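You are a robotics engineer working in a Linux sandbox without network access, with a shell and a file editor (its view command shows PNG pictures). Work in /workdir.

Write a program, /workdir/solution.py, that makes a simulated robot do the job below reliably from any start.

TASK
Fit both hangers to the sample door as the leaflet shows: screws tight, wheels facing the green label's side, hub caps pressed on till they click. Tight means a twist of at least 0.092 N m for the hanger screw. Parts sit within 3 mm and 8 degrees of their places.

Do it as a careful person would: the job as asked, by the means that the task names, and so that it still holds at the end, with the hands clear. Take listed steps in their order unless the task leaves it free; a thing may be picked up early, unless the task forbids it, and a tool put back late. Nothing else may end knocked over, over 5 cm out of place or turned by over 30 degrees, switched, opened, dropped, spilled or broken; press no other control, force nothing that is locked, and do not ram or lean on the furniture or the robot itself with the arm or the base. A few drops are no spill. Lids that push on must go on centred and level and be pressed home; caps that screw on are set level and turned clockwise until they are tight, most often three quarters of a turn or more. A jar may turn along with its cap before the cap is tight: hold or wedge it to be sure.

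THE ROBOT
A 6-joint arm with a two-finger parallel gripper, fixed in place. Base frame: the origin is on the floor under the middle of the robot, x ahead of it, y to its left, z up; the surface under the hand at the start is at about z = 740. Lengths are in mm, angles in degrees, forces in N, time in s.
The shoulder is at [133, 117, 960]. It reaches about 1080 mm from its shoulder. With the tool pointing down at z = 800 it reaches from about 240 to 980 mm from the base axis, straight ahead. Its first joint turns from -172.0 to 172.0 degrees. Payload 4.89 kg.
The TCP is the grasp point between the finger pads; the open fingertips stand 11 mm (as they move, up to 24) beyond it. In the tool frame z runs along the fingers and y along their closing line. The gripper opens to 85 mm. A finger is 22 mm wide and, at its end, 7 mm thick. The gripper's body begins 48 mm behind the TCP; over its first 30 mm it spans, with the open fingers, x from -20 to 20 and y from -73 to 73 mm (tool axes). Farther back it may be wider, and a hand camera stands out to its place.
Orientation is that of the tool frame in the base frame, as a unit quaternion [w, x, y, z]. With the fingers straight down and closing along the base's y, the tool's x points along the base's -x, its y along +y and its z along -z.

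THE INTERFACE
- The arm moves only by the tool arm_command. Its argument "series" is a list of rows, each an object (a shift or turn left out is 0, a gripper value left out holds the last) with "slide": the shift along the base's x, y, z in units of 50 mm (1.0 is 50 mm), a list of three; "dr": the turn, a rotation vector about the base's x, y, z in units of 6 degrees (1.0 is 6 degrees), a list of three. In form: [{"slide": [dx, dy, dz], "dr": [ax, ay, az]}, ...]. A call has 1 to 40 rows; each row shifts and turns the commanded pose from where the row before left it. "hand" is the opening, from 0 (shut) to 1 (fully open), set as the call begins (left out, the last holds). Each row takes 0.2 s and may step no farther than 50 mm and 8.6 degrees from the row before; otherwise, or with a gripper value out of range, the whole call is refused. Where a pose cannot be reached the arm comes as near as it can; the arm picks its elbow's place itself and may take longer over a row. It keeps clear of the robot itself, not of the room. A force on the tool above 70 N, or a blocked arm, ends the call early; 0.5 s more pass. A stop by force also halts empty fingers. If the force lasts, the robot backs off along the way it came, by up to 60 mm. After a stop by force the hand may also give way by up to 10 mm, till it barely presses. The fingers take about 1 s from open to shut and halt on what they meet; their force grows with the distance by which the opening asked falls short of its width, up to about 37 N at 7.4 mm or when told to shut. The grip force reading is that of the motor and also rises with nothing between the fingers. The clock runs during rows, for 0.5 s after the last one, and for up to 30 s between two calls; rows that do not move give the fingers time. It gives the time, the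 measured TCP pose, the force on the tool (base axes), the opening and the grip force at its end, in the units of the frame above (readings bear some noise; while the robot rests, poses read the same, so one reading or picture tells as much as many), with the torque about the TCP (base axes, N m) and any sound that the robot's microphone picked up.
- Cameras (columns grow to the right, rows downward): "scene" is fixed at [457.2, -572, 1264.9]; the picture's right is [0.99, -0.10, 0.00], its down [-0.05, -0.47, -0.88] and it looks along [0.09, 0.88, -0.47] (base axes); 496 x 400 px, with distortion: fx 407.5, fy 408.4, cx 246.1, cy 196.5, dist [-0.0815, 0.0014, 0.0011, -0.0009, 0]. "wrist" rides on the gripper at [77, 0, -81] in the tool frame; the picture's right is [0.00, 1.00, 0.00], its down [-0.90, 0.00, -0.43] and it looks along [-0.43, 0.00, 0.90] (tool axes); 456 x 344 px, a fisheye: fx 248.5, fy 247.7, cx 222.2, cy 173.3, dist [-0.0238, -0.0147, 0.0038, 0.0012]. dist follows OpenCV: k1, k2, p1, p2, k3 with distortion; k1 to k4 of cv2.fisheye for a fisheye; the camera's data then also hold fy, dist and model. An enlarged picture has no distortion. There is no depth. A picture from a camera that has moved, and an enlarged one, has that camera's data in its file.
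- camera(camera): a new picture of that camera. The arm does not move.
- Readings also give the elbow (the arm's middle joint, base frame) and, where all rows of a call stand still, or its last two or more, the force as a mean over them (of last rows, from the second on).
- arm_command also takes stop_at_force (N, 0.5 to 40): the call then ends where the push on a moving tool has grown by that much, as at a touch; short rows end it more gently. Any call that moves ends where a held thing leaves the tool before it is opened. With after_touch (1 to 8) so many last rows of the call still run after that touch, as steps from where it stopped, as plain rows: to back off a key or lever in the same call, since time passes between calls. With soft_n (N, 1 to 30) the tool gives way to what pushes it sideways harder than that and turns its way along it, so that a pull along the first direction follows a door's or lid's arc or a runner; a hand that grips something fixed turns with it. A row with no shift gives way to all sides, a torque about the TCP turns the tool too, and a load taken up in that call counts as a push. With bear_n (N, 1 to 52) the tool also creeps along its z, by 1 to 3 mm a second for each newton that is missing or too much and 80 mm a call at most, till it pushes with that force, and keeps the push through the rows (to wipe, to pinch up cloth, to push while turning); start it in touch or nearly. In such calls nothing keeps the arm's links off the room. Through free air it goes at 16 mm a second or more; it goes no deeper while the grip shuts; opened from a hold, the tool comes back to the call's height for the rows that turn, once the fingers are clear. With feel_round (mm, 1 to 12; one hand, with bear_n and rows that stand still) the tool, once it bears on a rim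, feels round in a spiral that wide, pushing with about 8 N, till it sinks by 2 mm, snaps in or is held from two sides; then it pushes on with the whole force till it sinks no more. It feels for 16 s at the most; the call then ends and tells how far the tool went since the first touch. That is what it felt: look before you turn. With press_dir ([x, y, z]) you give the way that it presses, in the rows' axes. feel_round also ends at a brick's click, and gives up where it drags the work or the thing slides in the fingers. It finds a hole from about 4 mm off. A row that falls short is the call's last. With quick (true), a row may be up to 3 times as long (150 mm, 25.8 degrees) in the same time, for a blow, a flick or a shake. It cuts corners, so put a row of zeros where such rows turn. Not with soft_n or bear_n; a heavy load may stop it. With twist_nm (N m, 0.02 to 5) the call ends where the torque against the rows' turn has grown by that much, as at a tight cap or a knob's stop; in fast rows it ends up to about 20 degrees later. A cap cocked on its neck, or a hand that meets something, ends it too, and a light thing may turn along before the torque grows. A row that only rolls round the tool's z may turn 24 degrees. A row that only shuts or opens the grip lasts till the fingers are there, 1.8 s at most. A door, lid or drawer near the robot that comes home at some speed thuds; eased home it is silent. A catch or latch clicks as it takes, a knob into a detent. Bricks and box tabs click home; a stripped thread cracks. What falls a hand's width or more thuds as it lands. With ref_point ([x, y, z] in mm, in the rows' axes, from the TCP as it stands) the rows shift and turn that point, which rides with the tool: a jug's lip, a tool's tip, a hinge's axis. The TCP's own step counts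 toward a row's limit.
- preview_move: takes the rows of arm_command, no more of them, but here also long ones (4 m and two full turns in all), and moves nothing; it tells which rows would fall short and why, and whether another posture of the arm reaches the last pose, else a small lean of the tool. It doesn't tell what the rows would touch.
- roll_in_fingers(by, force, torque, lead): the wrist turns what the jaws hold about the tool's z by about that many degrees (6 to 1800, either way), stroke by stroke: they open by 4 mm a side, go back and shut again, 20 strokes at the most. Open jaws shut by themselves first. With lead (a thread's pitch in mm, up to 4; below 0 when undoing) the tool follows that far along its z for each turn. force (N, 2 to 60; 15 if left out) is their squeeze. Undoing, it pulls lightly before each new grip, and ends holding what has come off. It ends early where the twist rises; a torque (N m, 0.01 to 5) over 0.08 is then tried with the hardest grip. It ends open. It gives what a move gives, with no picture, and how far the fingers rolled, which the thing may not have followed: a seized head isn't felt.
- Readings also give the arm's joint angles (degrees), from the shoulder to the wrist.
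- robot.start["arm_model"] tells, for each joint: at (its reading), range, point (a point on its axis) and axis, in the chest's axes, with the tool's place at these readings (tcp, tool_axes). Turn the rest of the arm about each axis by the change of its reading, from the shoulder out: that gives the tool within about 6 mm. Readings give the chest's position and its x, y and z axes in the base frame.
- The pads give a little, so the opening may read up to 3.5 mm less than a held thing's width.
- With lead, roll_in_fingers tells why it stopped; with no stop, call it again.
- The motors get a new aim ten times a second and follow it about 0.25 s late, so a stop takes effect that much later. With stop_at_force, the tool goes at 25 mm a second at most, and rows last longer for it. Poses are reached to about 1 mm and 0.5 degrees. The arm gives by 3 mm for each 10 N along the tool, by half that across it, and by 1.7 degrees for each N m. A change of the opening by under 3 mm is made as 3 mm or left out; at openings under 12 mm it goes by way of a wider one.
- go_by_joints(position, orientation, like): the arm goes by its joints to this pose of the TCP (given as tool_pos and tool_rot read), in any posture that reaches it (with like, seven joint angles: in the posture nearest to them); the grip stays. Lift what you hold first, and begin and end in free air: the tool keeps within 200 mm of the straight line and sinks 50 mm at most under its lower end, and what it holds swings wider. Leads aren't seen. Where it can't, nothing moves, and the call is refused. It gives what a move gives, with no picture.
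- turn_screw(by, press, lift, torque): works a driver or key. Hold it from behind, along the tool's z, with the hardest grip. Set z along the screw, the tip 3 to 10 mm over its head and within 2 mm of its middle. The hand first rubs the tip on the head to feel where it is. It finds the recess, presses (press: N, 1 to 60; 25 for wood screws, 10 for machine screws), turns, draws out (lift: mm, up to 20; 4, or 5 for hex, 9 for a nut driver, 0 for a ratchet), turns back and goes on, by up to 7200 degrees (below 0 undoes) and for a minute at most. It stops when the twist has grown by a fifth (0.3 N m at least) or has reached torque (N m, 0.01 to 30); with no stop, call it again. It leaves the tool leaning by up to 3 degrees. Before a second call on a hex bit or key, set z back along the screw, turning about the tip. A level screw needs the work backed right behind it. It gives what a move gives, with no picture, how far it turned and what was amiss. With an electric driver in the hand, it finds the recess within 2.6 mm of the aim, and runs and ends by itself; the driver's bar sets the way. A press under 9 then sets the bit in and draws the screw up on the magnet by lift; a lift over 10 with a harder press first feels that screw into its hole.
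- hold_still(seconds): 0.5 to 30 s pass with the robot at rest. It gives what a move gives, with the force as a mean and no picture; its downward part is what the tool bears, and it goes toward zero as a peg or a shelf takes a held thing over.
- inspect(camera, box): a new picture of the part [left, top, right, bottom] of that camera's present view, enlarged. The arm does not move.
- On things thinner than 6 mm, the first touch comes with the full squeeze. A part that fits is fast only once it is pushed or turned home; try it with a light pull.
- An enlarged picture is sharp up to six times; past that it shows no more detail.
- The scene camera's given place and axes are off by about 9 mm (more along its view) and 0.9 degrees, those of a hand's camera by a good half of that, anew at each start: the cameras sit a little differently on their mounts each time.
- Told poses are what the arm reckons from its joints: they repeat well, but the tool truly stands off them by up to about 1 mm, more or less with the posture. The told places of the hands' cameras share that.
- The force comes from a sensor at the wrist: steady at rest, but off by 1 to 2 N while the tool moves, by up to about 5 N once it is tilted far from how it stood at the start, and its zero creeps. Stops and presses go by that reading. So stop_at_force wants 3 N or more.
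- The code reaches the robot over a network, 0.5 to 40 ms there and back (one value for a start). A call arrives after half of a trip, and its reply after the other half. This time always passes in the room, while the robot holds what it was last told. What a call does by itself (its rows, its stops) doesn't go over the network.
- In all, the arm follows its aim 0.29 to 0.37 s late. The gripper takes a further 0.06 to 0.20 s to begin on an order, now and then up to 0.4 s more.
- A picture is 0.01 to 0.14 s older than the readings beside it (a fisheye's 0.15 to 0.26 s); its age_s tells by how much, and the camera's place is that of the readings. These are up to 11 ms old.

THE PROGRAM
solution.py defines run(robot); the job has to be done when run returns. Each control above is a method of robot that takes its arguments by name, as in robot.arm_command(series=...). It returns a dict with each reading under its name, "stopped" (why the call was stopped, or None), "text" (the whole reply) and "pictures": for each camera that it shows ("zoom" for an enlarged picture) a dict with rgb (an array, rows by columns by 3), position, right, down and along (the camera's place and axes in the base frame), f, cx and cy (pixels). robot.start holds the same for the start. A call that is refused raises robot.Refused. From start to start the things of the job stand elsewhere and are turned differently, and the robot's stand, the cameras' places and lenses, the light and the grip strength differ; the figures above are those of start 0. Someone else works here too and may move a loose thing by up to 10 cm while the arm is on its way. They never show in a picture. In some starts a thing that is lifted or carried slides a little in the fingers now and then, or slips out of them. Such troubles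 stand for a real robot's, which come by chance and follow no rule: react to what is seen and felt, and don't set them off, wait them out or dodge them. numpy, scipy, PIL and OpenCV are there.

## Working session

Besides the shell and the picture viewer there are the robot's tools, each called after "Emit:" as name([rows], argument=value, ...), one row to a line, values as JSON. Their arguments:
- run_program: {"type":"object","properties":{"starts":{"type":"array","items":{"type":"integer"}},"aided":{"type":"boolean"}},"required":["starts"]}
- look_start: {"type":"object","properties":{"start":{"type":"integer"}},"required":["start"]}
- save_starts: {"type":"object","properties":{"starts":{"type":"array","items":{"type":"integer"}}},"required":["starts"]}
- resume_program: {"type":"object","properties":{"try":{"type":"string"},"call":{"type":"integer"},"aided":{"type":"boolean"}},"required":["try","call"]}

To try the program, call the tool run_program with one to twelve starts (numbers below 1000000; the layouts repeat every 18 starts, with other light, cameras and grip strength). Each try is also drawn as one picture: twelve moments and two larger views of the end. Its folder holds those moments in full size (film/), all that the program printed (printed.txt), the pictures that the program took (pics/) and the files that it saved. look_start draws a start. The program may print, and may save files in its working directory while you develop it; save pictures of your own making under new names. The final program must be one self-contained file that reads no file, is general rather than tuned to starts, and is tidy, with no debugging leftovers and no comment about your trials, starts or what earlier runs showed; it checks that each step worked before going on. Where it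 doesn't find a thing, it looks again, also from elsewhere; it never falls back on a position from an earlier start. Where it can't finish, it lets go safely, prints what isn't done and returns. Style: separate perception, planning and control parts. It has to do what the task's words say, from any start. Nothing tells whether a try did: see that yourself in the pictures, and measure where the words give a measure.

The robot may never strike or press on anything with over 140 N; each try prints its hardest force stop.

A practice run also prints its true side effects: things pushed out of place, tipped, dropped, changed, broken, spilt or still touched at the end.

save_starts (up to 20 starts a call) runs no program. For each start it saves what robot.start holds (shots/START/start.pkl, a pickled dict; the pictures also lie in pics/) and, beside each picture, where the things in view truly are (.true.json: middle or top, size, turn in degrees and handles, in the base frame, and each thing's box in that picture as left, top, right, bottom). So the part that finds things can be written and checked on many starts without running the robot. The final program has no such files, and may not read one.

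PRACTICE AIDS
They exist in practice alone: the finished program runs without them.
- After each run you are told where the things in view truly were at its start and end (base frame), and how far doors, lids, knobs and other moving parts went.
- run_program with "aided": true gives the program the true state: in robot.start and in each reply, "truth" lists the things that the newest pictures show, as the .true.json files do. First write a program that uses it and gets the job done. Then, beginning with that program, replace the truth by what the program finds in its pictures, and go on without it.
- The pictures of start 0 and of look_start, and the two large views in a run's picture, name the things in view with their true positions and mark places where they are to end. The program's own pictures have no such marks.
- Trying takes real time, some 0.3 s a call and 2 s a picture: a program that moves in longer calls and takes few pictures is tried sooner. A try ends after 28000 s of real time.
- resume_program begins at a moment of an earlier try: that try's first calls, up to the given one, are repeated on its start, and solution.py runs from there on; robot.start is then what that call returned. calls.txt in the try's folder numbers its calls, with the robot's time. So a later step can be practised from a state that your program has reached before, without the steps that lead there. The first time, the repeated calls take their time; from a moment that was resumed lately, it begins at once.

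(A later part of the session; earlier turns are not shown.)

Emit:
run_program(starts=[0,1,2,3,4,5,6,7,8])

```text
start 0: the program ran to its end; ended at 19 s after 14 calls; force stops 0; side effects: none; picture: runs/034_start0/film.png
truly, at the start (base frame, mm): hanger bracket middle [578.0, 464.0, 753.0], turned 155.0 degrees; axle post middle [796.0, 518.0, 755.0], turned 99.0 degrees; nylon wheel middle [649.0, 615.0, 745.0], turned -91.0 degrees; hanger bracket middle [592.0, 227.0, 753.0], turned -94.0 degrees; axle post middle [582.0, 323.0, 755.0], turned -138.0 degrees; nylon wheel middle [767.0, 451.0, 745.0], turned 10.0 degrees; hanger screw middle [497.0, -36.0, 743.0], turned -115.0 degrees; hanger screw middle [476.0, 311.0, 743.0], turned 75.0 degrees; hanger screw middle [550.0, -101.0, 743.0], turned 173.0 degrees; hub cap middle [841.0, 152.0, 745.0], turned 164.0 degrees; screw block middle [620.0, -10.0, 750.0], turned -90.0 degrees; rubber door stop middle [635.0, -210.0, 750.0], turned -90.0 degrees; fittings box lid flap middle [627.0, -323.0, 741.0], turned to 0.0 degrees (shut 90.0, open 0.0); electric cross screwdriver middle [856.0, -28.0, 899.0], turned -73.0 degrees; pull handle middle [760.0, -210.0, 750.0], turned -2.0 degrees; fittings box left lid wing middle [511.0, -411.0, 741.0], turned to 0.0 degrees (shut 90.0, open 0.0)
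truly, at the end (base frame, mm): hanger bracket middle [578.0, 464.0, 753.0], turned 155.0 degrees; axle post middle [796.0, 518.0, 755.0], turned 99.0 degrees; nylon wheel middle [649.0, 615.0, 745.0], turned -91.0 degrees; hanger bracket middle [592.0, 227.0, 753.0], turned -94.0 degrees; axle post middle [582.0, 323.0, 755.0], turned -138.0 degrees; nylon wheel middle [767.0, 451.0, 745.0], turned 10.0 degrees; hanger screw middle [497.0, -36.0, 743.0], turned -115.0 degrees; hanger screw middle [476.0, 311.0, 743.0], turned 75.0 degrees; hub cap middle [750.0, 223.0, 745.0], turned -22.0 degrees; hanger screw middle [550.0, -101.0, 743.0], turned 173.0 degrees; hanger screw middle [805.0, 267.0, 743.0], turned -156.0 degrees; hub cap middle [841.0, 152.0, 745.0], turned 164.0 degrees
truly, parts that move: fittings box lid flap turns from 90 (shut) to 0 (open) degrees: 0 at the start, 0 to 0 on the way, 0 at the end; fittings box left lid wing turns from 90 (shut) to 0 (open) degrees: 0 at the start, 0 to 0 on the way, 0 at the end; way bar (green end pushed in: it drives in; red: o slides from -5 (shut) to 5 (open) mm: 5 at the start, 5 to 5 on the way, 5 at the end
15 [683.2  265.87 841.89] 89.45361380866743 (np.float64(0.7993525959614057), np.float64(1981.7915788993262))

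start 1: the program crashed; ended at 12 s after 8 calls; force stops 0; side effects: none; picture: runs/034_start1/film.png
truly, at the start (base frame, mm): hanger bracket middle [673.0, 639.0, 753.0], turned 60.0 degrees; axle post middle [779.0, 337.0, 755.0], turned -132.0 degrees; nylon wheel middle [601.0, 457.0, 745.0], turned -41.0 degrees; hanger bracket middle [590.0, 377.0, 753.0], turned -145.0 degrees; axle post middle [502.0, 483.0, 755.0], turned 8.0 degrees; nylon wheel middle [646.0, 232.0, 745.0], turned -78.0 degrees; hanger screw middle [527.0, 242.0, 743.0], turned 82.0 degrees; hanger screw middle [845.0, 23.0, 743.0], turned 108.0 degrees; hub cap middle [693.0, 329.0, 745.0], turned 100.0 degrees; hanger screw middle [636.0, 123.0, 744.0], turned -175.0 degrees; hanger screw middle [577.0, 82.0, 743.0], turned -178.0 degrees; hub cap middle [672.0, 281.0, 745.0], turned -19.0 degrees; screw block middle [670.0, 40.0, 750.0], turned -90.0 degrees; electric cross screwdriver middle [844.0, 138.0, 899.0], turned -86.0 degrees; way bar (green end pushed in: it drives in; red: o middle [839.0, 137.0, 848.0], slid to 5.0 (shut -5.0, open 5.0); electric cross screwdriver shaft middle [844.0, 138.0, 795.0], turned to -0.0 degrees (shut 0.0, open 360.0)
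truly, at the end (base frame, mm): hanger bracket middle [673.0, 639.0, 753.0], turned 60.0 degrees; axle post middle [779.0, 337.0, 755.0], turned -132.0 degrees; nylon wheel middle [601.0, 457.0, 745.0], turned -41.0 degrees; hanger bracket middle [590.0, 377.0, 753.0], turned -145.0 degrees; axle post middle [502.0, 483.0, 755.0], turned 8.0 degrees; nylon wheel middle [646.0, 232.0, 745.0], turned -78.0 degrees; hanger screw middle [527.0, 242.0, 743.0], turned 82.0 degrees; hanger screw middle [845.0, 23.0, 743.0], turned 108.0 degrees; hub cap middle [693.0, 329.0, 745.0], turned 100.0 degrees; hanger screw middle [636.0, 123.0, 744.0], turned -175.0 degrees; hanger screw middle [577.0, 82.0, 743.0], turned -178.0 degrees; hub cap middle [672.0, 281.0, 745.0], turned -19.0 degrees
truly, parts that move: way bar (green end pushed in: it drives in; red: o slides from -5 (shut) to 5 (open) mm: 5 at the start, 5 to 5 on the way, 5 at the end; electric cross screwdriver shaft turns from 0 (shut) to 360 (open) degrees: -0 at the start, -0 to -0 on the way, -0 at the end; fittings box left lid wing turns from 90 (shut) to 0 (open) degrees: 0 at the start, 0 to 0 on the way, 0 at the end
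[0] TRAVEL (array([ 14.8 , -56.24,  -0.3 ]), array([-0.31,  0.13, -8.87])) F [ 0.5 -1.1 -0.4] op 85.1 0.0  ["out of reach, approached as far as the arm can: row 17 (row 17: the arm would meet the robot's body; short by 29.0 mm and 4.0 degrees)"] 
Traceback (most recent call last):
  File "solution.py", line 943, in run
    travel(turned(Z,az)@pose([420,0,1110],rot(Y,-25)@DOWN)); v=e.look_box(np.array([222,140]),150); dump(v,tag='w')
    ~~~~~~^^^^^^^^^^^^^^^^^^^^^^^^^^^^^^^^^^^^^^^^^^^^^^^^^
  File "solution.py", line 885, in travel
    if a.send(rows) or norm(a.p-T[:3,3])>3: show('TRAVEL',T); raise Setback('travel')
                                                              ^^^^^^^^^^^^^^^^^^^^^^^
<run_path>.Setback: travel

start 2: the program crashed; ended at 12 s after 8 calls; force stops 0; side effects: none; picture: runs/034_start2/film.png
truly, at the start (base frame, mm): hanger bracket middle [555.0, 429.0, 753.0], turned 4.0 degrees; axle post middle [670.0, 418.0, 755.0], turned 43.0 degrees; nylon wheel middle [405.0, -31.0, 745.0], turned 131.0 degrees; hanger bracket middle [620.0, 513.0, 753.0], turned -60.0 degrees; axle post middle [509.0, 154.0, 755.0], turned 47.0 degrees; hanger screw middle [384.0, 55.0, 743.0], turned 45.0 degrees; hanger screw middle [409.0, 87.0, 743.0], turned 139.0 degrees; hub cap middle [513.0, 31.0, 745.0], turned -68.0 degrees; hanger screw middle [449.0, 111.0, 744.0], turned -75.0 degrees; hub cap middle [376.0, 253.0, 745.0], turned -39.0 degrees; electric cross screwdriver middle [749.0, -76.0, 899.0], turned -105.0 degrees; screw block middle [520.0, -60.0, 750.0], turned -90.0 degrees; way bar (green end pushed in: it drives in; red: o middle [744.0, -74.0, 848.0], slid to 5.0 (shut -5.0, open 5.0); rubber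 door stop middle [535.0, -260.0, 750.0], turned -90.0 degrees; tool block middle [750.0, -76.0, 775.0], turned -105.0 degrees; pull handle middle [660.0, -260.0, 750.0], turned -2.0 degrees
truly, at the end (base frame, mm): hanger bracket middle [555.0, 429.0, 753.0], turned 4.0 degrees; axle post middle [670.0, 418.0, 755.0], turned 43.0 degrees; nylon wheel middle [405.0, -31.0, 745.0], turned 131.0 degrees; hanger bracket middle [620.0, 513.0, 753.0], turned -60.0 degrees; axle post middle [509.0, 154.0, 755.0], turned 47.0 degrees; hanger screw middle [384.0, 55.0, 743.0], turned 45.0 degrees; hanger screw middle [409.0, 87.0, 743.0], turned 139.0 degrees; hub cap middle [513.0, 31.0, 745.0], turned -68.0 degrees; hanger screw middle [449.0, 111.0, 744.0], turned -75.0 degrees; hub cap middle [376.0, 253.0, 745.0], turned -39.0 degrees
truly, parts that move: way bar (green end pushed in: it drives in; red: o slides from -5 (shut) to 5 (open) mm: 5 at the start, 5 to 5 on the way, 5 at the end; fittings box lid flap turns from 90 (shut) to 0 (open) degrees: 0 at the start, 0 to 0 on the way, 0 at the end
[0] TRAVEL (array([ 14.1 , -54.94,   0.2 ]), array([ 0.16,  0.04, -8.36])) F [ 0.4 -0.8 -0.8] op 85.1 0.1  ["out of reach, approached as far as the arm can: row 17 (row 17: the arm would meet the robot's body; short by 26.0 mm and 4.0 degrees)"] 
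Traceback (most recent call last):
  File "solution.py", line 943, in run
    travel(turned(Z,az)@pose([420,0,1110],rot(Y,-25)@DOWN)); v=e.look_box(np.array([222,140]),150); dump(v,tag='w')
    ~~~~~~^^^^^^^^^^^^^^^^^^^^^^^^^^^^^^^^^^^^^^^^^^^^^^^^^
  File "solution.py", line 885, in travel
    if a.send(rows) or norm(a.p-T[:3,3])>3: show('TRAVEL',T); raise Setback('travel')
                                                              ^^^^^^^^^^^^^^^^^^^^^^^
<run_path>.Setback: travel

start 3: the program crashed; ended at 14 s after 8 calls; force stops 0; side effects: none; picture: runs/034_start3/film.png
truly, at the start (base frame, mm): hanger bracket middle [832.0, 405.0, 753.0], turned -67.0 degrees; axle post middle [581.0, 395.0, 755.0], turned 73.0 degrees; nylon wheel middle [736.0, 505.0, 745.0], turned -74.0 degrees; hanger bracket middle [646.0, 269.0, 753.0], turned 80.0 degrees; axle post middle [682.0, 557.0, 755.0], turned 96.0 degrees; nylon wheel middle [564.0, 47.0, 745.0], turned 156.0 degrees; hanger screw middle [567.0, 201.0, 743.0], turned -174.0 degrees; hanger screw middle [590.0, 143.0, 743.0], turned 70.0 degrees; hub cap middle [517.0, 135.0, 745.0], turned 73.0 degrees; hanger screw middle [610.0, 34.0, 743.0], turned 123.0 degrees; hanger screw middle [579.0, 306.0, 743.0], turned -115.0 degrees; hub cap middle [646.0, 382.0, 745.0], turned -36.0 degrees
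truly, at the end (base frame, mm): hanger bracket middle [832.0, 405.0, 753.0], turned -67.0 degrees; axle post middle [581.0, 395.0, 755.0], turned 73.0 degrees; nylon wheel middle [736.0, 505.0, 745.0], turned -74.0 degrees; hanger bracket middle [646.0, 269.0, 753.0], turned 80.0 degrees; axle post middle [682.0, 557.0, 755.0], turned 96.0 degrees; nylon wheel middle [564.0, 47.0, 745.0], turned 156.0 degrees; hanger screw middle [567.0, 201.0, 743.0], turned -174.0 degrees; hanger screw middle [590.0, 143.0, 743.0], turned 70.0 degrees; hub cap middle [517.0, 135.0, 745.0], turned 73.0 degrees; hanger screw middle [610.0, 34.0, 743.0], turned 123.0 degrees; hanger screw middle [579.0, 306.0, 743.0], turned -115.0 degrees; hub cap middle [646.0, 382.0, 745.0], turned -36.0 degrees
[0] TRAVEL (array([ 14.8 , -54.24,  -1.2 ]), array([ 0.19,  0.18, -8.22])) F [ 1.9 -0.5 -0.5] op 85.1 0.1  ["out of reach, approached as far as the arm can: row 17 (row 17: the arm would meet the robot's body; short by 17.0 mm and 3.0 degrees)"] 
Traceback (most recent call last):
  File "solution.py", line 943, in run
    travel(turned(Z,az)@pose([420,0,1110],rot(Y,-25)@DOWN)); v=e.look_box(np.array([222,140]),150); dump(v,tag='w')
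    ~~~~~~^^^^^^^^^^^^^^^^^^^^^^^^^^^^^^^^^^^^^^^^^^^^^^^^^
  File "solution.py", line 885, in travel
    if a.send(rows) or norm(a.p-T[:3,3])>3: show('TRAVEL',T); raise Setback('travel')
                                                              ^^^^^^^^^^^^^^^^^^^^^^^
<run_path>.Setback: travel

start 4: the program crashed; ended at 13 s after 8 calls; force stops 0; side effects: none; picture: runs/034_start4/film.png
truly, at the start (base frame, mm): hanger bracket middle [590.0, 541.0, 753.0], turned 106.0 degrees; axle post middle [761.0, 619.0, 755.0], turned 131.0 degrees; nylon wheel middle [581.0, 390.0, 745.0], turned 76.0 degrees; hanger bracket middle [595.0, 662.0, 753.0], turned 77.0 degrees; axle post middle [734.0, 713.0, 755.0], turned -119.0 degrees; nylon wheel middle [544.0, 295.0, 745.0], turned -4.0 degrees; hanger screw middle [480.0, 284.0, 743.0], turned 63.0 degrees; hanger screw middle [473.0, 327.0, 743.0], turned -113.0 degrees; hub cap middle [522.0, 201.0, 745.0], turned -86.0 degrees; hub cap middle [501.0, 111.0, 745.0], turned -163.0 degrees; electric cross screwdriver middle [731.0, 109.0, 899.0], turned -69.0 degrees; way bar (green end pushed in: it drives in; red: o middle [726.0, 107.0, 848.0], slid to 5.0 (shut -5.0, open 5.0); rubber door stop middle [635.0, -60.0, 750.0], turned -90.0 degrees; fittings box lid flap middle [627.0, -173.0, 741.0], turned to 0.0 degrees (shut 90.0, open 0.0); pull handle middle [760.0, -60.0, 750.0], turned -2.0 degrees; tool block middle [732.0, 109.0, 775.0], turned -69.0 degrees
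truly, at the end (base frame, mm): hanger bracket middle [590.0, 541.0, 753.0], turned 106.0 degrees; axle post middle [761.0, 619.0, 755.0], turned 131.0 degrees; nylon wheel middle [581.0, 390.0, 745.0], turned 76.0 degrees; hanger bracket middle [595.0, 662.0, 753.0], turned 77.0 degrees; axle post middle [734.0, 713.0, 755.0], turned -119.0 degrees; nylon wheel middle [544.0, 295.0, 745.0], turned -4.0 degrees; hub cap middle [522.0, 201.0, 745.0], turned -86.0 degrees; hanger screw middle [590.0, 12.0, 743.0], turned -128.0 degrees; hub cap middle [501.0, 111.0, 745.0], turned -163.0 degrees
truly, parts that move: way bar (green end pushed in: it drives in; red: o slides from -5 (shut) to 5 (open) mm: 5 at the start, 5 to 5 on the way, 5 at the end; fittings box lid flap turns from 90 (shut) to 0 (open) degrees: 0 at the start, 0 to 0 on the way, 0 at the end; fittings box left lid wing turns from 90 (shut) to 0 (open) degrees: 0 at the start, 0 to 0 on the way, 0 at the end; fittings box left back ear turns from 90 (shut) to 0 (open) degrees: 0 at the start, 0 to 0 on the way, 0 at the end
[0] TRAVEL (array([ 13.8 , -55.14,  -0.1 ]), array([ 0.12, -0.08, -8.54])) F [ 2.7 -1.7  0.9] op 85.1 0.1  ["out of reach, approached as far as the arm can: row 17 (row 17: the arm would meet the robot's body; short by 26.0 mm and 4.0 degrees)"] 
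Traceback (most recent call last):
  File "solution.py", line 943, in run
    travel(turned(Z,az)@pose([420,0,1110],rot(Y,-25)@DOWN)); v=e.look_box(np.array([222,140]),150); dump(v,tag='w')
    ~~~~~~^^^^^^^^^^^^^^^^^^^^^^^^^^^^^^^^^^^^^^^^^^^^^^^^^
  File "solution.py", line 885, in travel
    if a.send(rows) or norm(a.p-T[:3,3])>3: show('TRAVEL',T); raise Setback('travel')
                                                              ^^^^^^^^^^^^^^^^^^^^^^^
<run_path>.Setback: travel

start 5: the program crashed; ended at 12 s after 8 calls; force stops 0; side effects: none; picture: runs/034_start5/film.png
truly, at the start (base frame, mm): hanger bracket middle [946.0, -264.0, 753.0], turned -26.0 degrees; axle post middle [655.0, -238.0, 755.0], turned 2.0 degrees; nylon wheel middle [697.0, -442.0, 745.0], turned 26.0 degrees; hanger bracket middle [859.0, -326.0, 753.0], turned -16.0 degrees; axle post middle [768.0, 2.0, 755.0], turned -130.0 degrees; nylon wheel middle [737.0, -85.0, 745.0], turned 68.0 degrees; hanger screw middle [507.0, -230.0, 743.0], turned 136.0 degrees; hanger screw middle [476.0, -387.0, 743.0], turned 84.0 degrees; hub cap middle [445.0, -448.0, 745.0], turned 107.0 degrees; hanger screw middle [606.0, -403.0, 743.0], turned 118.0 degrees; hanger screw middle [561.0, -306.0, 744.0], turned -131.0 degrees; hub cap middle [787.0, -141.0, 745.0], turned -62.0 degrees
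truly, at the end (base frame, mm): hanger bracket middle [946.0, -264.0, 753.0], turned -26.0 degrees; axle post middle [655.0, -238.0, 755.0], turned 2.0 degrees; nylon wheel middle [697.0, -442.0, 745.0], turned 26.0 degrees; hanger bracket middle [859.0, -326.0, 753.0], turned -16.0 degrees; axle post middle [768.0, 2.0, 755.0], turned -130.0 degrees; nylon wheel middle [737.0, -85.0, 745.0], turned 68.0 degrees; hanger screw middle [507.0, -230.0, 743.0], turned 136.0 degrees; hanger screw middle [476.0, -387.0, 743.0], turned 84.0 degrees; hub cap middle [445.0, -448.0, 745.0], turned 107.0 degrees; hanger screw middle [606.0, -403.0, 743.0], turned 118.0 degrees; hanger screw middle [561.0, -306.0, 744.0], turned -131.0 degrees; hub cap middle [787.0, -141.0, 745.0], turned -62.0 degrees
[0] TRAVEL (array([ 15.8 , -54.64,  -0.3 ]), array([-0.24,  0.14, -8.6 ])) F [-1.1  0.4  1.4] op 85.2 0.0  ["out of reach, approached as far as the arm can: row 17 (row 17: the arm would meet the robot's body; short by 18.0 mm and 3.0 degrees)"] 
Traceback (most recent call last):
  File "solution.py", line 943, in run
    travel(turned(Z,az)@pose([420,0,1110],rot(Y,-25)@DOWN)); v=e.look_box(np.array([222,140]),150); dump(v,tag='w')
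    ~~~~~~^^^^^^^^^^^^^^^^^^^^^^^^^^^^^^^^^^^^^^^^^^^^^^^^^
  File "solution.py", line 885, in travel
    if a.send(rows) or norm(a.p-T[:3,3])>3: show('TRAVEL',T); raise Setback('travel')
                                                              ^^^^^^^^^^^^^^^^^^^^^^^
<run_path>.Setback: travel

start 6: the program crashed; ended at 12 s after 8 calls; force stops 0; side effects: none; picture: runs/034_start6/film.png
truly, at the start (base frame, mm): hanger bracket middle [710.0, 556.0, 753.0], turned 180.0 degrees; axle post middle [459.0, 494.0, 755.0], turned -27.0 degrees; nylon wheel middle [611.0, 611.0, 745.0], turned -48.0 degrees; hanger bracket middle [616.0, 705.0, 753.0], turned 135.0 degrees; axle post middle [693.0, 392.0, 755.0], turned -146.0 degrees; nylon wheel middle [477.0, 112.0, 745.0], turned 180.0 degrees; hanger screw middle [479.0, 229.0, 743.0], turned 42.0 degrees; hanger screw middle [630.0, 130.0, 743.0], turned -177.0 degrees; hub cap middle [522.0, 53.0, 745.0], turned 163.0 degrees; electric cross screwdriver middle [755.0, 130.0, 899.0], turned -90.0 degrees; screw block middle [570.0, 90.0, 750.0], turned -90.0 degrees; way bar (green end pushed in: it drives in; red: o middle [750.0, 130.0, 848.0], slid to 5.0 (shut -5.0, open 5.0)
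truly, at the end (base frame, mm): hanger bracket middle [710.0, 556.0, 753.0], turned 180.0 degrees; axle post middle [459.0, 494.0, 755.0], turned -27.0 degrees; nylon wheel middle [611.0, 611.0, 745.0], turned -48.0 degrees; hanger bracket middle [616.0, 705.0, 753.0], turned 135.0 degrees; axle post middle [693.0, 392.0, 755.0], turned -146.0 degrees; nylon wheel middle [477.0, 112.0, 745.0], turned 180.0 degrees; hanger screw middle [479.0, 229.0, 743.0], turned 42.0 degrees; hanger screw middle [630.0, 130.0, 743.0], turned -177.0 degrees; hub cap middle [522.0, 53.0, 745.0], turned 163.0 degrees
truly, parts that move: way bar (green end pushed in: it drives in; red: o slides from -5 (shut) to 5 (open) mm: 5 at the start, 5 to 5 on the way, 5 at the end; fittings box left lid wing turns from 90 (shut) to 0 (open) degrees: 0 at the start, 0 to 0 on the way, 0 at the end; fittings box lid flap turns from 90 (shut) to 0 (open) degrees: 0 at the start, 0 to 0 on the way, 0 at the end; fittings box lid turns from 90 (shut) to 0 (open) degrees: 0 at the start, 0 to 0 on the way, 0 at the end; fittings box left back ear turns from 90 (shut) to 0 (open) degrees: 0 at the start, 0 to 0 on the way, 0 at the end
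[0] TRAVEL (array([ 14.7 , -54.64,   0.1 ]), array([ 0.05,  0.16, -8.77])) F [-0.2 -0.1  1. ] op 85.1 0.1  ["out of reach, approached as far as the arm can: row 17 (row 17: the arm would meet the robot's body; short by 18.0 mm and 3.0 degrees)"] 
Traceback (most recent call last):
  File "solution.py", line 943, in run
    travel(turned(Z,az)@pose([420,0,1110],rot(Y,-25)@DOWN)); v=e.look_box(np.array([222,140]),150); dump(v,tag='w')
    ~~~~~~^^^^^^^^^^^^^^^^^^^^^^^^^^^^^^^^^^^^^^^^^^^^^^^^^
  File "solution.py", line 885, in travel
    if a.send(rows) or norm(a.p-T[:3,3])>3: show('TRAVEL',T); raise Setback('travel')
                                                              ^^^^^^^^^^^^^^^^^^^^^^^
<run_path>.Setback: travel

start 7: the program crashed; ended at 3 s after 2 calls; force stops 0; side effects: none; picture: runs/034_start7/film.png
truly, at the start (base frame, mm): hanger bracket middle [511.0, 450.0, 753.0], turned 84.0 degrees; axle post middle [577.0, 502.0, 755.0], turned 154.0 degrees; nylon wheel middle [462.0, 224.0, 745.0], turned -77.0 degrees; hanger bracket middle [660.0, 638.0, 753.0], turned 66.0 degrees; axle post middle [456.0, 526.0, 755.0], turned 95.0 degrees; nylon wheel middle [546.0, 205.0, 745.0], turned -108.0 degrees; hub cap middle [445.0, 481.0, 745.0], turned -174.0 degrees; hanger screw middle [485.0, 106.0, 743.0], turned 130.0 degrees; hub cap middle [626.0, -91.0, 745.0], turned 33.0 degrees
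truly, at the end (base frame, mm): hanger bracket middle [511.0, 450.0, 753.0], turned 84.0 degrees; axle post middle [577.0, 502.0, 755.0], turned 154.0 degrees; nylon wheel middle [462.0, 224.0, 745.0], turned -77.0 degrees; hanger bracket middle [660.0, 638.0, 753.0], turned 66.0 degrees; axle post middle [456.0, 526.0, 755.0], turned 95.0 degrees; nylon wheel middle [546.0, 205.0, 745.0], turned -108.0 degrees; hub cap middle [445.0, 481.0, 745.0], turned -174.0 degrees; hanger screw middle [485.0, 106.0, 743.0], turned 130.0 degrees; hub cap middle [626.0, -91.0, 745.0], turned 33.0 degrees
[0] TRAVEL (array([-227.49,  283.7 ,   16.1 ]), array([ -2.72,  18.63, -11.03])) F [-0.4  0.1 -0.1] op 85.1 0.0  ["out of reach, approached as far as the arm can: row 5 (row 5: the arm would meet the robot's body; short by 30.0 mm and 2.0 degrees)"] 
Traceback (most recent call last):
  File "solution.py", line 943, in run
    travel(turned(Z,az)@pose([420,0,1110],rot(Y,-25)@DOWN)); v=e.look_box(np.array([222,140]),150); dump(v,tag='w')
    ~~~~~~^^^^^^^^^^^^^^^^^^^^^^^^^^^^^^^^^^^^^^^^^^^^^^^^^
  File "solution.py", line 885, in travel
    if a.send(rows) or norm(a.p-T[:3,3])>3: show('TRAVEL',T); raise Setback('travel')
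                                                              ^^^^^^^^^^^^^^^^^^^^^^^
<run_path>.Setback: travel

start 8: the program crashed; ended at 3 s after 2 calls; force stops 0; side effects: none; picture: runs/034_start8/film.png
truly, at the start (base frame, mm): hanger bracket middle [450.0, 670.0, 753.0], turned -17.0 degrees; axle post middle [508.0, 597.0, 755.0], turned -60.0 degrees; nylon wheel middle [571.0, 363.0, 745.0], turned -82.0 degrees; hanger bracket middle [519.0, 442.0, 753.0], turned 18.0 degrees; axle post middle [583.0, 559.0, 755.0], turned 99.0 degrees; hanger screw middle [508.0, 263.0, 743.0], turned 145.0 degrees; hub cap middle [591.0, 431.0, 745.0], turned -53.0 degrees; hub cap middle [417.0, 326.0, 745.0], turned 108.0 degrees
truly, at the end (base frame, mm): hanger bracket middle [450.0, 670.0, 753.0], turned -17.0 degrees; axle post middle [508.0, 597.0, 755.0], turned -60.0 degrees; nylon wheel middle [571.0, 363.0, 745.0], turned -82.0 degrees; hanger bracket middle [519.0, 442.0, 753.0], turned 18.0 degrees; axle post middle [583.0, 559.0, 755.0], turned 99.0 degrees; hanger screw middle [508.0, 263.0, 743.0], turned 145.0 degrees; hub cap middle [591.0, 431.0, 745.0], turned -53.0 degrees; hub cap middle [417.0, 326.0, 745.0], turned 108.0 degrees
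[0] TRAVEL (array([-178.89,  273.4 ,    2.9 ]), array([-1.92, 14.99, -8.78])) F [-1.1  0.1 -1.1] op 85.1 0.1  ["out of reach, approached as far as the arm can: row 8 (row 8: the arm would meet the robot's body; short by 21.0 mm and 1.0 degrees)"] 
Traceback (most recent call last):
  File "solution.py", line 943, in run
    travel(turned(Z,az)@pose([420,0,1110],rot(Y,-25)@DOWN)); v=e.look_box(np.array([222,140]),150); dump(v,tag='w')
    ~~~~~~^^^^^^^^^^^^^^^^^^^^^^^^^^^^^^^^^^^^^^^^^^^^^^^^^
  File "solution.py", line 885, in travel
    if a.send(rows) or norm(a.p-T[:3,3])>3: show('TRAVEL',T); raise Setback('travel')
                                                              ^^^^^^^^^^^^^^^^^^^^^^^
<run_path>.Setback: travel
```

Emit:
run_program(starts=[9,10,11,12,13,14,15,16,17])

```text
start 9: the program crashed; ended at 4 s after 2 calls; force stops 0; side effects: none; picture: runs/035_start9/film.png
truly, at the start (base frame, mm): hanger bracket middle [676.0, 556.0, 753.0], turned -5.0 degrees; axle post middle [587.0, 666.0, 755.0], turned 27.0 degrees; nylon wheel middle [698.0, 408.0, 745.0], turned 15.0 degrees; hanger bracket middle [538.0, 383.0, 753.0], turned 30.0 degrees; axle post middle [603.0, 245.0, 755.0], turned -47.0 degrees; nylon wheel middle [642.0, 333.0, 745.0], turned -104.0 degrees; hanger screw middle [625.0, 163.0, 743.0], turned -102.0 degrees; hub cap middle [784.0, 150.0, 745.0], turned 41.0 degrees; hanger screw middle [523.0, 187.0, 743.0], turned 137.0 degrees; hanger screw middle [595.0, 68.0, 743.0], turned -175.0 degrees; hub cap middle [554.0, 119.0, 745.0], turned -59.0 degrees
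truly, at the end (base frame, mm): hanger bracket middle [676.0, 556.0, 753.0], turned -5.0 degrees; axle post middle [587.0, 666.0, 755.0], turned 27.0 degrees; nylon wheel middle [698.0, 408.0, 745.0], turned 15.0 degrees; hanger bracket middle [538.0, 383.0, 753.0], turned 30.0 degrees; axle post middle [603.0, 245.0, 755.0], turned -47.0 degrees; nylon wheel middle [642.0, 333.0, 745.0], turned -104.0 degrees; hanger screw middle [625.0, 163.0, 743.0], turned -102.0 degrees; hub cap middle [784.0, 150.0, 745.0], turned 41.0 degrees; hanger screw middle [523.0, 187.0, 743.0], turned 137.0 degrees; hanger screw middle [595.0, 68.0, 743.0], turned -175.0 degrees; hub cap middle [554.0, 119.0, 745.0], turned -59.0 degrees
[0] TRAVEL (array([-109.09,  222.5 ,   -0.2 ]), array([-1.83, 13.47, -7.76])) F [0.6 0.5 0.4] op 85.2 0.1  ["out of reach, approached as far as the arm can: row 8 (row 8: the arm would meet the robot's body; short by 22.0 mm and 1.0 degrees)"] 
Traceback (most recent call last):
  File "solution.py", line 943, in run
    travel(turned(Z,az)@pose([420,0,1110],rot(Y,-25)@DOWN)); v=e.look_box(np.array([222,140]),150); dump(v,tag='w')
    ~~~~~~^^^^^^^^^^^^^^^^^^^^^^^^^^^^^^^^^^^^^^^^^^^^^^^^^
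  File "solution.py", line 885, in travel
    if a.send(rows) or norm(a.p-T[:3,3])>3: show('TRAVEL',T); raise Setback('travel')
                                                              ^^^^^^^^^^^^^^^^^^^^^^^
<run_path>.Setback: travel

start 10: the program ran to its end; ended at 20 s after 14 calls; force stops 0; side effects: none; picture: runs/035_start10/film.png
truly, at the start (base frame, mm): hanger bracket middle [513.0, 770.0, 753.0], turned 54.0 degrees; axle post middle [621.0, 631.0, 755.0], turned 52.0 degrees; nylon wheel middle [523.0, 453.0, 745.0], turned 68.0 degrees; hanger bracket middle [405.0, 429.0, 753.0], turned 107.0 degrees; axle post middle [441.0, 581.0, 755.0], turned -8.0 degrees; nylon wheel middle [427.0, 235.0, 745.0], turned 0.0 degrees; hanger screw middle [467.0, 440.0, 743.0], turned 69.0 degrees; hanger screw middle [473.0, 218.0, 743.0], turned 142.0 degrees; hanger screw middle [447.0, 138.0, 743.0], turned 152.0 degrees; hanger screw middle [472.0, 364.0, 743.0], turned -117.0 degrees; hub cap middle [531.0, 360.0, 745.0], turned 108.0 degrees
truly, at the end (base frame, mm): hanger bracket middle [513.0, 770.0, 753.0], turned 54.0 degrees; axle post middle [621.0, 631.0, 755.0], turned 52.0 degrees; nylon wheel middle [523.0, 453.0, 745.0], turned 68.0 degrees; hanger bracket middle [405.0, 429.0, 753.0], turned 107.0 degrees; axle post middle [441.0, 581.0, 755.0], turned -8.0 degrees; nylon wheel middle [427.0, 235.0, 745.0], turned 0.0 degrees; hanger screw middle [467.0, 440.0, 743.0], turned 69.0 degrees; hanger screw middle [473.0, 218.0, 743.0], turned 142.0 degrees; hub cap middle [637.0, 461.0, 745.0], turned 31.0 degrees; hanger screw middle [447.0, 138.0, 743.0], turned 152.0 degrees; hanger screw middle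 [472.0, 364.0, 743.0], turned -117.0 degrees; hub cap middle [531.0, 360.0, 745.0], turned 108.0 degrees
truly, parts that move: way bar (green end pushed in: it drives in; red: o slides from -5 (shut) to 5 (open) mm: 5 at the start, 5 to 5 on the way, 5 at the end; electric cross screwdriver shaft turns from 0 (shut) to 360 (open) degrees: -0 at the start, -0 to -0 on the way, -0 at the end
15 [584.85 409.32 835.47] 89.59237207851905 (np.float64(0.6702058383670535), np.float64(1915.0229871608954))

start 11: the program ran to its end; ended at 18 s after 14 calls; force stops 0; side effects: none; picture: runs/035_start11/film.png
truly, at the start (base frame, mm): hanger bracket middle [540.0, 364.0, 753.0], turned 100.0 degrees; axle post middle [568.0, 296.0, 755.0], turned -89.0 degrees; nylon wheel middle [498.0, 533.0, 745.0], turned -114.0 degrees; hanger bracket middle [750.0, 686.0, 753.0], turned 125.0 degrees; axle post middle [589.0, 644.0, 755.0], turned -126.0 degrees; nylon wheel middle [818.0, 509.0, 745.0], turned -17.0 degrees; hanger screw middle [638.0, 9.0, 743.0], turned -33.0 degrees; hanger screw middle [497.0, 174.0, 743.0], turned 129.0 degrees; hub cap middle [812.0, 372.0, 745.0], turned 97.0 degrees; hanger screw middle [514.0, 46.0, 743.0], turned -136.0 degrees; hub cap middle [500.0, 283.0, 745.0], turned 67.0 degrees; electric cross screwdriver middle [760.0, 157.0, 899.0], turned -83.0 degrees; way bar (green end pushed in: it drives in; red: o middle [756.0, 156.0, 848.0], slid to 5.0 (shut -5.0, open 5.0); screw block middle [620.0, 90.0, 750.0], turned -90.0 degrees; tool block middle [762.0, 157.0, 775.0], turned -83.0 degrees; rubber door stop middle [635.0, -110.0, 750.0], turned -90.0 degrees
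truly, at the end (base frame, mm): hanger bracket middle [540.0, 364.0, 753.0], turned 100.0 degrees; axle post middle [568.0, 296.0, 755.0], turned -89.0 degrees; nylon wheel middle [498.0, 533.0, 745.0], turned -114.0 degrees; hanger bracket middle [750.0, 686.0, 753.0], turned 125.0 degrees; axle post middle [589.0, 644.0, 755.0], turned -126.0 degrees; nylon wheel middle [818.0, 509.0, 745.0], turned -17.0 degrees; hanger screw middle [638.0, 9.0, 743.0], turned -33.0 degrees; hub cap middle [812.0, 372.0, 745.0], turned 97.0 degrees; hanger screw middle [578.0, 434.0, 743.0], turned -155.0 degrees; hanger screw middle [514.0, 46.0, 743.0], turned -136.0 degrees; hub cap middle [500.0, 283.0, 745.0], turned 67.0 degrees
truly, parts that move: way bar (green end pushed in: it drives in; red: o slides from -5 (shut) to 5 (open) mm: 5 at the start, 5 to 5 on the way, 5 at the end
15 [679.65 363.58 838.3 ] 90.32940525756999 (np.float64(0.7491801470495185), np.float64(1948.9553796663554))

start 12: the program ran to its end; ended at 20 s after 14 calls; force stops 0; side effects: none; picture: runs/035_start12/film.png
truly, at the start (base frame, mm): hanger bracket middle [557.0, 718.0, 753.0], turned -105.0 degrees; axle post middle [659.0, 629.0, 755.0], turned 33.0 degrees; nylon wheel middle [473.0, 465.0, 745.0], turned 179.0 degrees; hanger bracket middle [724.0, 717.0, 753.0], turned 92.0 degrees; axle post middle [619.0, 435.0, 755.0], turned 146.0 degrees; nylon wheel middle [549.0, 180.0, 745.0], turned 145.0 degrees; hub cap middle [565.0, 449.0, 745.0], turned -173.0 degrees; electric cross screwdriver middle [781.0, 104.0, 899.0], turned -94.0 degrees; way bar (green end pushed in: it drives in; red: o middle [776.0, 104.0, 848.0], slid to 5.0 (shut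 -5.0, open 5.0); rubber door stop middle [635.0, -60.0, 750.0], turned -90.0 degrees; screw block middle [620.0, 140.0, 750.0], turned -90.0 degrees; fittings box lid flap middle [627.0, -173.0, 741.0], turned to 0.0 degrees (shut 90.0, open 0.0); pull handle middle [760.0, -60.0, 750.0], turned -2.0 degrees; tool block middle [782.0, 104.0, 775.0], turned -94.0 degrees; fittings box left lid wing middle [511.0, -261.0, 741.0], turned to 0.0 degrees (shut 90.0, open 0.0)
truly, at the end (base frame, mm): hanger bracket middle [557.0, 718.0, 753.0], turned -105.0 degrees; axle post middle [659.0, 629.0, 755.0], turned 33.0 degrees; nylon wheel middle [473.0, 465.0, 745.0], turned 179.0 degrees; hanger bracket middle [724.0, 717.0, 753.0], turned 92.0 degrees; axle post middle [619.0, 435.0, 755.0], turned 146.0 degrees; nylon wheel middle [549.0, 180.0, 745.0], turned 145.0 degrees; hub cap middle [762.0, 431.0, 745.0], turned -27.0 degrees; hub cap middle [565.0, 449.0, 745.0], turned -173.0 degrees; electric cross screwdriver middle [781.0, 104.0, 899.0], turned -94.0 degrees
truly, parts that move: way bar (green end pushed in: it drives in; red: o slides from -5 (shut) to 5 (open) mm: 5 at the start, 5 to 5 on the way, 5 at the end; fittings box lid flap turns from 90 (shut) to 0 (open) degrees: 0 at the start, 0 to 0 on the way, 0 at the end; fittings box left lid wing turns from 90 (shut) to 0 (open) degrees: 0 at the start, 0 to 0 on the way, 0 at the end
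15 [676.85 401.76 840.28] 90.3050269280692 (np.float64(0.7529562486330988), np.float64(1937.5904141144047))

start 13: the program crashed; ended at 14 s after 8 calls; force stops 0; side effects: none; picture: runs/035_start13/film.png
truly, at the start (base frame, mm): hanger bracket middle [872.0, -41.0, 753.0], turned 168.0 degrees; axle post middle [742.0, -220.0, 755.0], turned 157.0 degrees; nylon wheel middle [1005.0, -134.0, 745.0], turned -9.0 degrees; hanger bracket middle [764.0, -50.0, 753.0], turned -60.0 degrees; axle post middle [662.0, -90.0, 755.0], turned -13.0 degrees; hub cap middle [536.0, -297.0, 745.0], turned -21.0 degrees; hub cap middle [465.0, -406.0, 745.0], turned 5.0 degrees; screw block middle [538.0, -410.0, 750.0], turned -135.0 degrees; electric cross screwdriver middle [684.0, -567.0, 899.0], turned -113.0 degrees; way bar (green end pushed in: it drives in; red: o middle [680.0, -565.0, 848.0], slid to 5.0 (shut -5.0, open 5.0)
truly, at the end (base frame, mm): hanger bracket middle [872.0, -41.0, 753.0], turned 168.0 degrees; axle post middle [742.0, -220.0, 755.0], turned 157.0 degrees; nylon wheel middle [1005.0, -134.0, 745.0], turned -9.0 degrees; hanger bracket middle [764.0, -50.0, 753.0], turned -60.0 degrees; axle post middle [662.0, -90.0, 755.0], turned -13.0 degrees; hanger screw middle [731.0, -148.0, 743.0], turned 101.0 degrees; hanger screw middle [681.0, -250.0, 743.0], turned -122.0 degrees; hub cap middle [536.0, -297.0, 745.0], turned -21.0 degrees; hanger screw middle [704.0, -162.0, 743.0], turned 96.0 degrees; hub cap middle [465.0, -406.0, 745.0], turned 5.0 degrees
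truly, parts that move: way bar (green end pushed in: it drives in; red: o slides from -5 (shut) to 5 (open) mm: 5 at the start, 5 to 5 on the way, 5 at the end
[0] TRAVEL (array([ 15.5 , -54.84,  -0.6 ]), array([ 0.03,  0.15, -8.66])) F [-0.5 -0.8 -0.1] op 85.2 0.1  ["out of reach, approached as far as the arm can: row 17 (row 17: the arm would meet the robot's body; short by 27.0 mm and 4.0 degrees)"] 
Traceback (most recent call last):
  File "solution.py", line 943, in run
    travel(turned(Z,az)@pose([420,0,1110],rot(Y,-25)@DOWN)); v=e.look_box(np.array([222,140]),150); dump(v,tag='w')
    ~~~~~~^^^^^^^^^^^^^^^^^^^^^^^^^^^^^^^^^^^^^^^^^^^^^^^^^
  File "solution.py", line 885, in travel
    if a.send(rows) or norm(a.p-T[:3,3])>3: show('TRAVEL',T); raise Setback('travel')
                                                              ^^^^^^^^^^^^^^^^^^^^^^^
<run_path>.Setback: travel

start 14: the program ran to its end; ended at 20 s after 14 calls; force stops 0; side effects: none; picture: runs/035_start14/film.png
truly, at the start (base frame, mm): hanger bracket middle [648.0, 725.0, 753.0], turned -52.0 degrees; axle post middle [449.0, 713.0, 755.0], turned -79.0 degrees; nylon wheel middle [512.0, 437.0, 745.0], turned 20.0 degrees; hanger bracket middle [629.0, 642.0, 753.0], turned -16.0 degrees; axle post middle [457.0, 578.0, 755.0], turned 78.0 degrees; nylon wheel middle [715.0, 401.0, 745.0], turned -180.0 degrees; hub cap middle [588.0, 328.0, 745.0], turned -145.0 degrees; hub cap middle [473.0, 246.0, 745.0], turned 72.0 degrees
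truly, at the end (base frame, mm): hanger bracket middle [648.0, 725.0, 753.0], turned -52.0 degrees; axle post middle [449.0, 713.0, 755.0], turned -79.0 degrees; nylon wheel middle [512.0, 437.0, 745.0], turned 20.0 degrees; hanger bracket middle [629.0, 642.0, 753.0], turned -16.0 degrees; axle post middle [457.0, 578.0, 755.0], turned 78.0 degrees; nylon wheel middle [715.0, 401.0, 745.0], turned -180.0 degrees; hub cap middle [588.0, 328.0, 745.0], turned -145.0 degrees; hub cap middle [473.0, 246.0, 745.0], turned 72.0 degrees; electric cross screwdriver middle [710.0, 99.0, 899.0], turned -55.0 degrees
truly, parts that move: way bar (green end pushed in: it drives in; red: o slides from -5 (shut) to 5 (open) mm: 5 at the start, 5 to 5 on the way, 5 at the end
15 [619.66 409.31 842.03] 90.66539075455005 (np.float64(0.7164331508971258), np.float64(1932.9889504645791))

start 15: the program crashed; ended at 12 s after 8 calls; force stops 0; side effects: none; picture: runs/035_start15/film.png
truly, at the start (base frame, mm): hanger bracket middle [692.0, 699.0, 753.0], turned -94.0 degrees; axle post middle [691.0, 595.0, 755.0], turned 85.0 degrees; nylon wheel middle [454.0, 222.0, 745.0], turned -26.0 degrees; hanger bracket middle [567.0, 610.0, 753.0], turned -110.0 degrees; axle post middle [463.0, 368.0, 755.0], turned -128.0 degrees; nylon wheel middle [520.0, 176.0, 745.0], turned 4.0 degrees; hanger screw middle [483.0, 3.0, 743.0], turned 115.0 degrees; hanger screw middle [505.0, 71.0, 743.0], turned 123.0 degrees; hub cap middle [560.0, 538.0, 745.0], turned 65.0 degrees; hanger screw middle [517.0, -86.0, 743.0], turned 158.0 degrees; hub cap middle [583.0, 371.0, 745.0], turned 112.0 degrees; electric cross screwdriver middle [687.0, -26.0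, 899.0], turned -100.0 degrees; way bar (green end pushed in: it drives in; red: o middle [682.0, -26.0, 848.0], slid to 5.0 (shut -5.0, open 5.0); screw block middle [570.0, 40.0, 750.0], turned -90.0 degrees; tool block middle [688.0, -27.0, 775.0], turned -100.0 degrees; rubber door stop middle [585.0, -160.0, 750.0], turned -90.0 degrees
truly, at the end (base frame, mm): hanger bracket middle [692.0, 699.0, 753.0], turned -94.0 degrees; axle post middle [691.0, 595.0, 755.0], turned 85.0 degrees; nylon wheel middle [454.0, 222.0, 745.0], turned -26.0 degrees; hanger bracket middle [567.0, 610.0, 753.0], turned -110.0 degrees; axle post middle [463.0, 368.0, 755.0], turned -128.0 degrees; nylon wheel middle [520.0, 176.0, 745.0], turned 4.0 degrees; hanger screw middle [483.0, 3.0, 743.0], turned 115.0 degrees; hanger screw middle [505.0, 71.0, 743.0], turned 123.0 degrees; hub cap middle [560.0, 538.0, 745.0], turned 65.0 degrees; hanger screw middle [564.0, 128.0, 743.0], turned -95.0 degrees; hanger screw middle [517.0, -86.0, 743.0], turned 158.0 degrees; hub cap middle [583.0, 371.0, 745.0], turned 112.0 degrees
truly, parts that move: way bar (green end pushed in: it drives in; red: o slides from -5 (shut) to 5 (open) mm: 5 at the start, 5 to 5 on the way, 5 at the end; electric cross screwdriver shaft turns from 0 (shut) to 360 (open) degrees: -0 at the start, -0 to -0 on the way, -0 at the end; fittings box left lid wing turns from 90 (shut) to 0 (open) degrees: 0 at the start, 0 to 0 on the way, 0 at the end
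[0] TRAVEL (array([ 15.7 , -55.64,  -0.4 ]), array([-0.22, -0.1 , -8.74])) F [-0.5 -1.1 -0.9] op 85.2 0.1  ["out of reach, approached as far as the arm can: row 17 (row 17: the arm would meet the robot's body; short by 27.0 mm and 4.0 degrees)"] 
Traceback (most recent call last):
  File "solution.py", line 943, in run
    travel(turned(Z,az)@pose([420,0,1110],rot(Y,-25)@DOWN)); v=e.look_box(np.array([222,140]),150); dump(v,tag='w')
    ~~~~~~^^^^^^^^^^^^^^^^^^^^^^^^^^^^^^^^^^^^^^^^^^^^^^^^^
  File "solution.py", line 885, in travel
    if a.send(rows) or norm(a.p-T[:3,3])>3: show('TRAVEL',T); raise Setback('travel')
                                                              ^^^^^^^^^^^^^^^^^^^^^^^
<run_path>.Setback: travel

start 16: the program ran to its end; ended at 20 s after 14 calls; force stops 0; side effects: none; picture: runs/035_start16/film.png
truly, at the start (base frame, mm): hanger bracket middle [718.0, 730.0, 753.0], turned 163.0 degrees; axle post middle [530.0, 529.0, 755.0], turned -56.0 degrees; nylon wheel middle [791.0, 549.0, 745.0], turned 150.0 degrees; hanger bracket middle [578.0, 621.0, 753.0], turned -15.0 degrees; axle post middle [594.0, 485.0, 755.0], turned 1.0 degrees; nylon wheel middle [569.0, 196.0, 745.0], turned 176.0 degrees; hanger screw middle [660.0, 257.0, 743.0], turned -165.0 degrees; hanger screw middle [605.0, 418.0, 743.0], turned 128.0 degrees; hub cap middle [582.0, 130.0, 745.0], turned 63.0 degrees; hanger screw middle [554.0, 62.0, 743.0], turned 84.0 degrees; hanger screw middle [626.0, 174.0, 743.0], turned 145.0 degrees; hub cap middle [581.0, 276.0, 745.0], turned 99.0 degrees
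truly, at the end (base frame, mm): hanger bracket middle [718.0, 730.0, 753.0], turned 163.0 degrees; axle post middle [530.0, 529.0, 755.0], turned -56.0 degrees; nylon wheel middle [791.0, 549.0, 745.0], turned 150.0 degrees; hanger bracket middle [578.0, 621.0, 753.0], turned -15.0 degrees; axle post middle [594.0, 485.0, 755.0], turned 1.0 degrees; nylon wheel middle [569.0, 196.0, 745.0], turned 176.0 degrees; hanger screw middle [660.0, 257.0, 743.0], turned -165.0 degrees; hub cap middle [582.0, 130.0, 745.0], turned 63.0 degrees; hanger screw middle [554.0, 62.0, 743.0], turned 84.0 degrees; hanger screw middle [626.0, 174.0, 743.0], turned 145.0 degrees; hub cap middle [581.0, 276.0, 745.0], turned 99.0 degrees
truly, parts that move: way bar (green end pushed in: it drives in; red: o slides from -5 (shut) to 5 (open) mm: 5 at the start, 5 to 5 on the way, 5 at the end; electric cross screwdriver shaft turns from 0 (shut) to 360 (open) degrees: -0 at the start, -0 to -0 on the way, -0 at the end
15 [736.49 309.14 843.92] 90.56280476180068 (np.float64(0.8083325387737212), np.float64(1933.917284473019))

start 17: the program crashed; ended at 12 s after 8 calls; force stops 0; side effects: none; picture: runs/035_start17/film.png
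truly, at the start (base frame, mm): hanger bracket middle [721.0, 628.0, 753.0], turned 35.0 degrees; axle post middle [486.0, 400.0, 755.0], turned 25.0 degrees; nylon wheel middle [616.0, 587.0, 745.0], turned 11.0 degrees; hanger bracket middle [418.0, 510.0, 753.0], turned -138.0 degrees; axle post middle [689.0, 413.0, 755.0], turned -172.0 degrees; nylon wheel middle [474.0, 273.0, 745.0], turned -61.0 degrees; hanger screw middle [370.0, 197.0, 743.0], turned -164.0 degrees; hub cap middle [379.0, 351.0, 745.0], turned -70.0 degrees; hub cap middle [424.0, 269.0, 745.0], turned -133.0 degrees; electric cross screwdriver middle [751.0, 104.0, 899.0], turned -61.0 degrees; way bar (green end pushed in: it drives in; red: o middle [747.0, 101.0, 848.0], slid to 5.0 (shut -5.0, open 5.0); rubber door stop middle [535.0, -110.0, 750.0], turned -90.0 degrees; pull handle middle [660.0, -110.0, 750.0], turned -2.0 degrees; screw block middle [520.0, 90.0, 750.0], turned -90.0 degrees; tool block middle [752.0, 104.0, 775.0], turned -61.0 degrees; fittings box lid flap middle [527.0, -223.0, 741.0], turned to 0.0 degrees (shut 90.0, open 0.0)
truly, at the end (base frame, mm): hanger bracket middle [721.0, 628.0, 753.0], turned 35.0 degrees; axle post middle [486.0, 400.0, 755.0], turned 25.0 degrees; nylon wheel middle [616.0, 587.0, 745.0], turned 11.0 degrees; hanger bracket middle [418.0, 510.0, 753.0], turned -138.0 degrees; axle post middle [689.0, 413.0, 755.0], turned -172.0 degrees; nylon wheel middle [474.0, 273.0, 745.0], turned -61.0 degrees; hanger screw middle [677.0, -43.0, 743.0], turned -73.0 degrees; hanger screw middle [370.0, 197.0, 743.0], turned -164.0 degrees; hub cap middle [379.0, 351.0, 745.0], turned -70.0 degrees; hanger screw middle [607.0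, 120.0, 743.0], turned 58.0 degrees; hub cap middle [424.0, 269.0, 745.0], turned -133.0 degrees
truly, parts that move: way bar (green end pushed in: it drives in; red: o slides from -5 (shut) to 5 (open) mm: 5 at the start, 5 to 5 on the way, 5 at the end; fittings box lid flap turns from 90 (shut) to 0 (open) degrees: 0 at the start, 0 to 0 on the way, 0 at the end; fittings box left lid wing turns from 90 (shut) to 0 (open) degrees: 0 at the start, 0 to 0 on the way, 0 at the end; fittings box lid turns from 90 (shut) to 0 (open) degrees: 0 at the start, 0 to 0 on the way, 0 at the end; fittings box left back ear turns from 90 (shut) to 0 (open) degrees: 0 at the start, 0 to 0 on the way, 0 at the end
[0] TRAVEL (array([ 15.3 , -54.94,   0.6 ]), array([ 0.02,  0.12, -8.52])) F [-0.5  1.5  0.6] op 85.2 0.2  ["out of reach, approached as far as the arm can: row 17 (row 17: the arm would meet the robot's body; short by 27.0 mm and 4.0 degrees)"] 
Traceback (most recent call last):
  File "solution.py", line 943, in run
    travel(turned(Z,az)@pose([420,0,1110],rot(Y,-25)@DOWN)); v=e.look_box(np.array([222,140]),150); dump(v,tag='w')
    ~~~~~~^^^^^^^^^^^^^^^^^^^^^^^^^^^^^^^^^^^^^^^^^^^^^^^^^
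  File "solution.py", line 885, in travel
    if a.send(rows) or norm(a.p-T[:3,3])>3: show('TRAVEL',T); raise Setback('travel')
                                                              ^^^^^^^^^^^^^^^^^^^^^^^
<run_path>.Setback: travel
```

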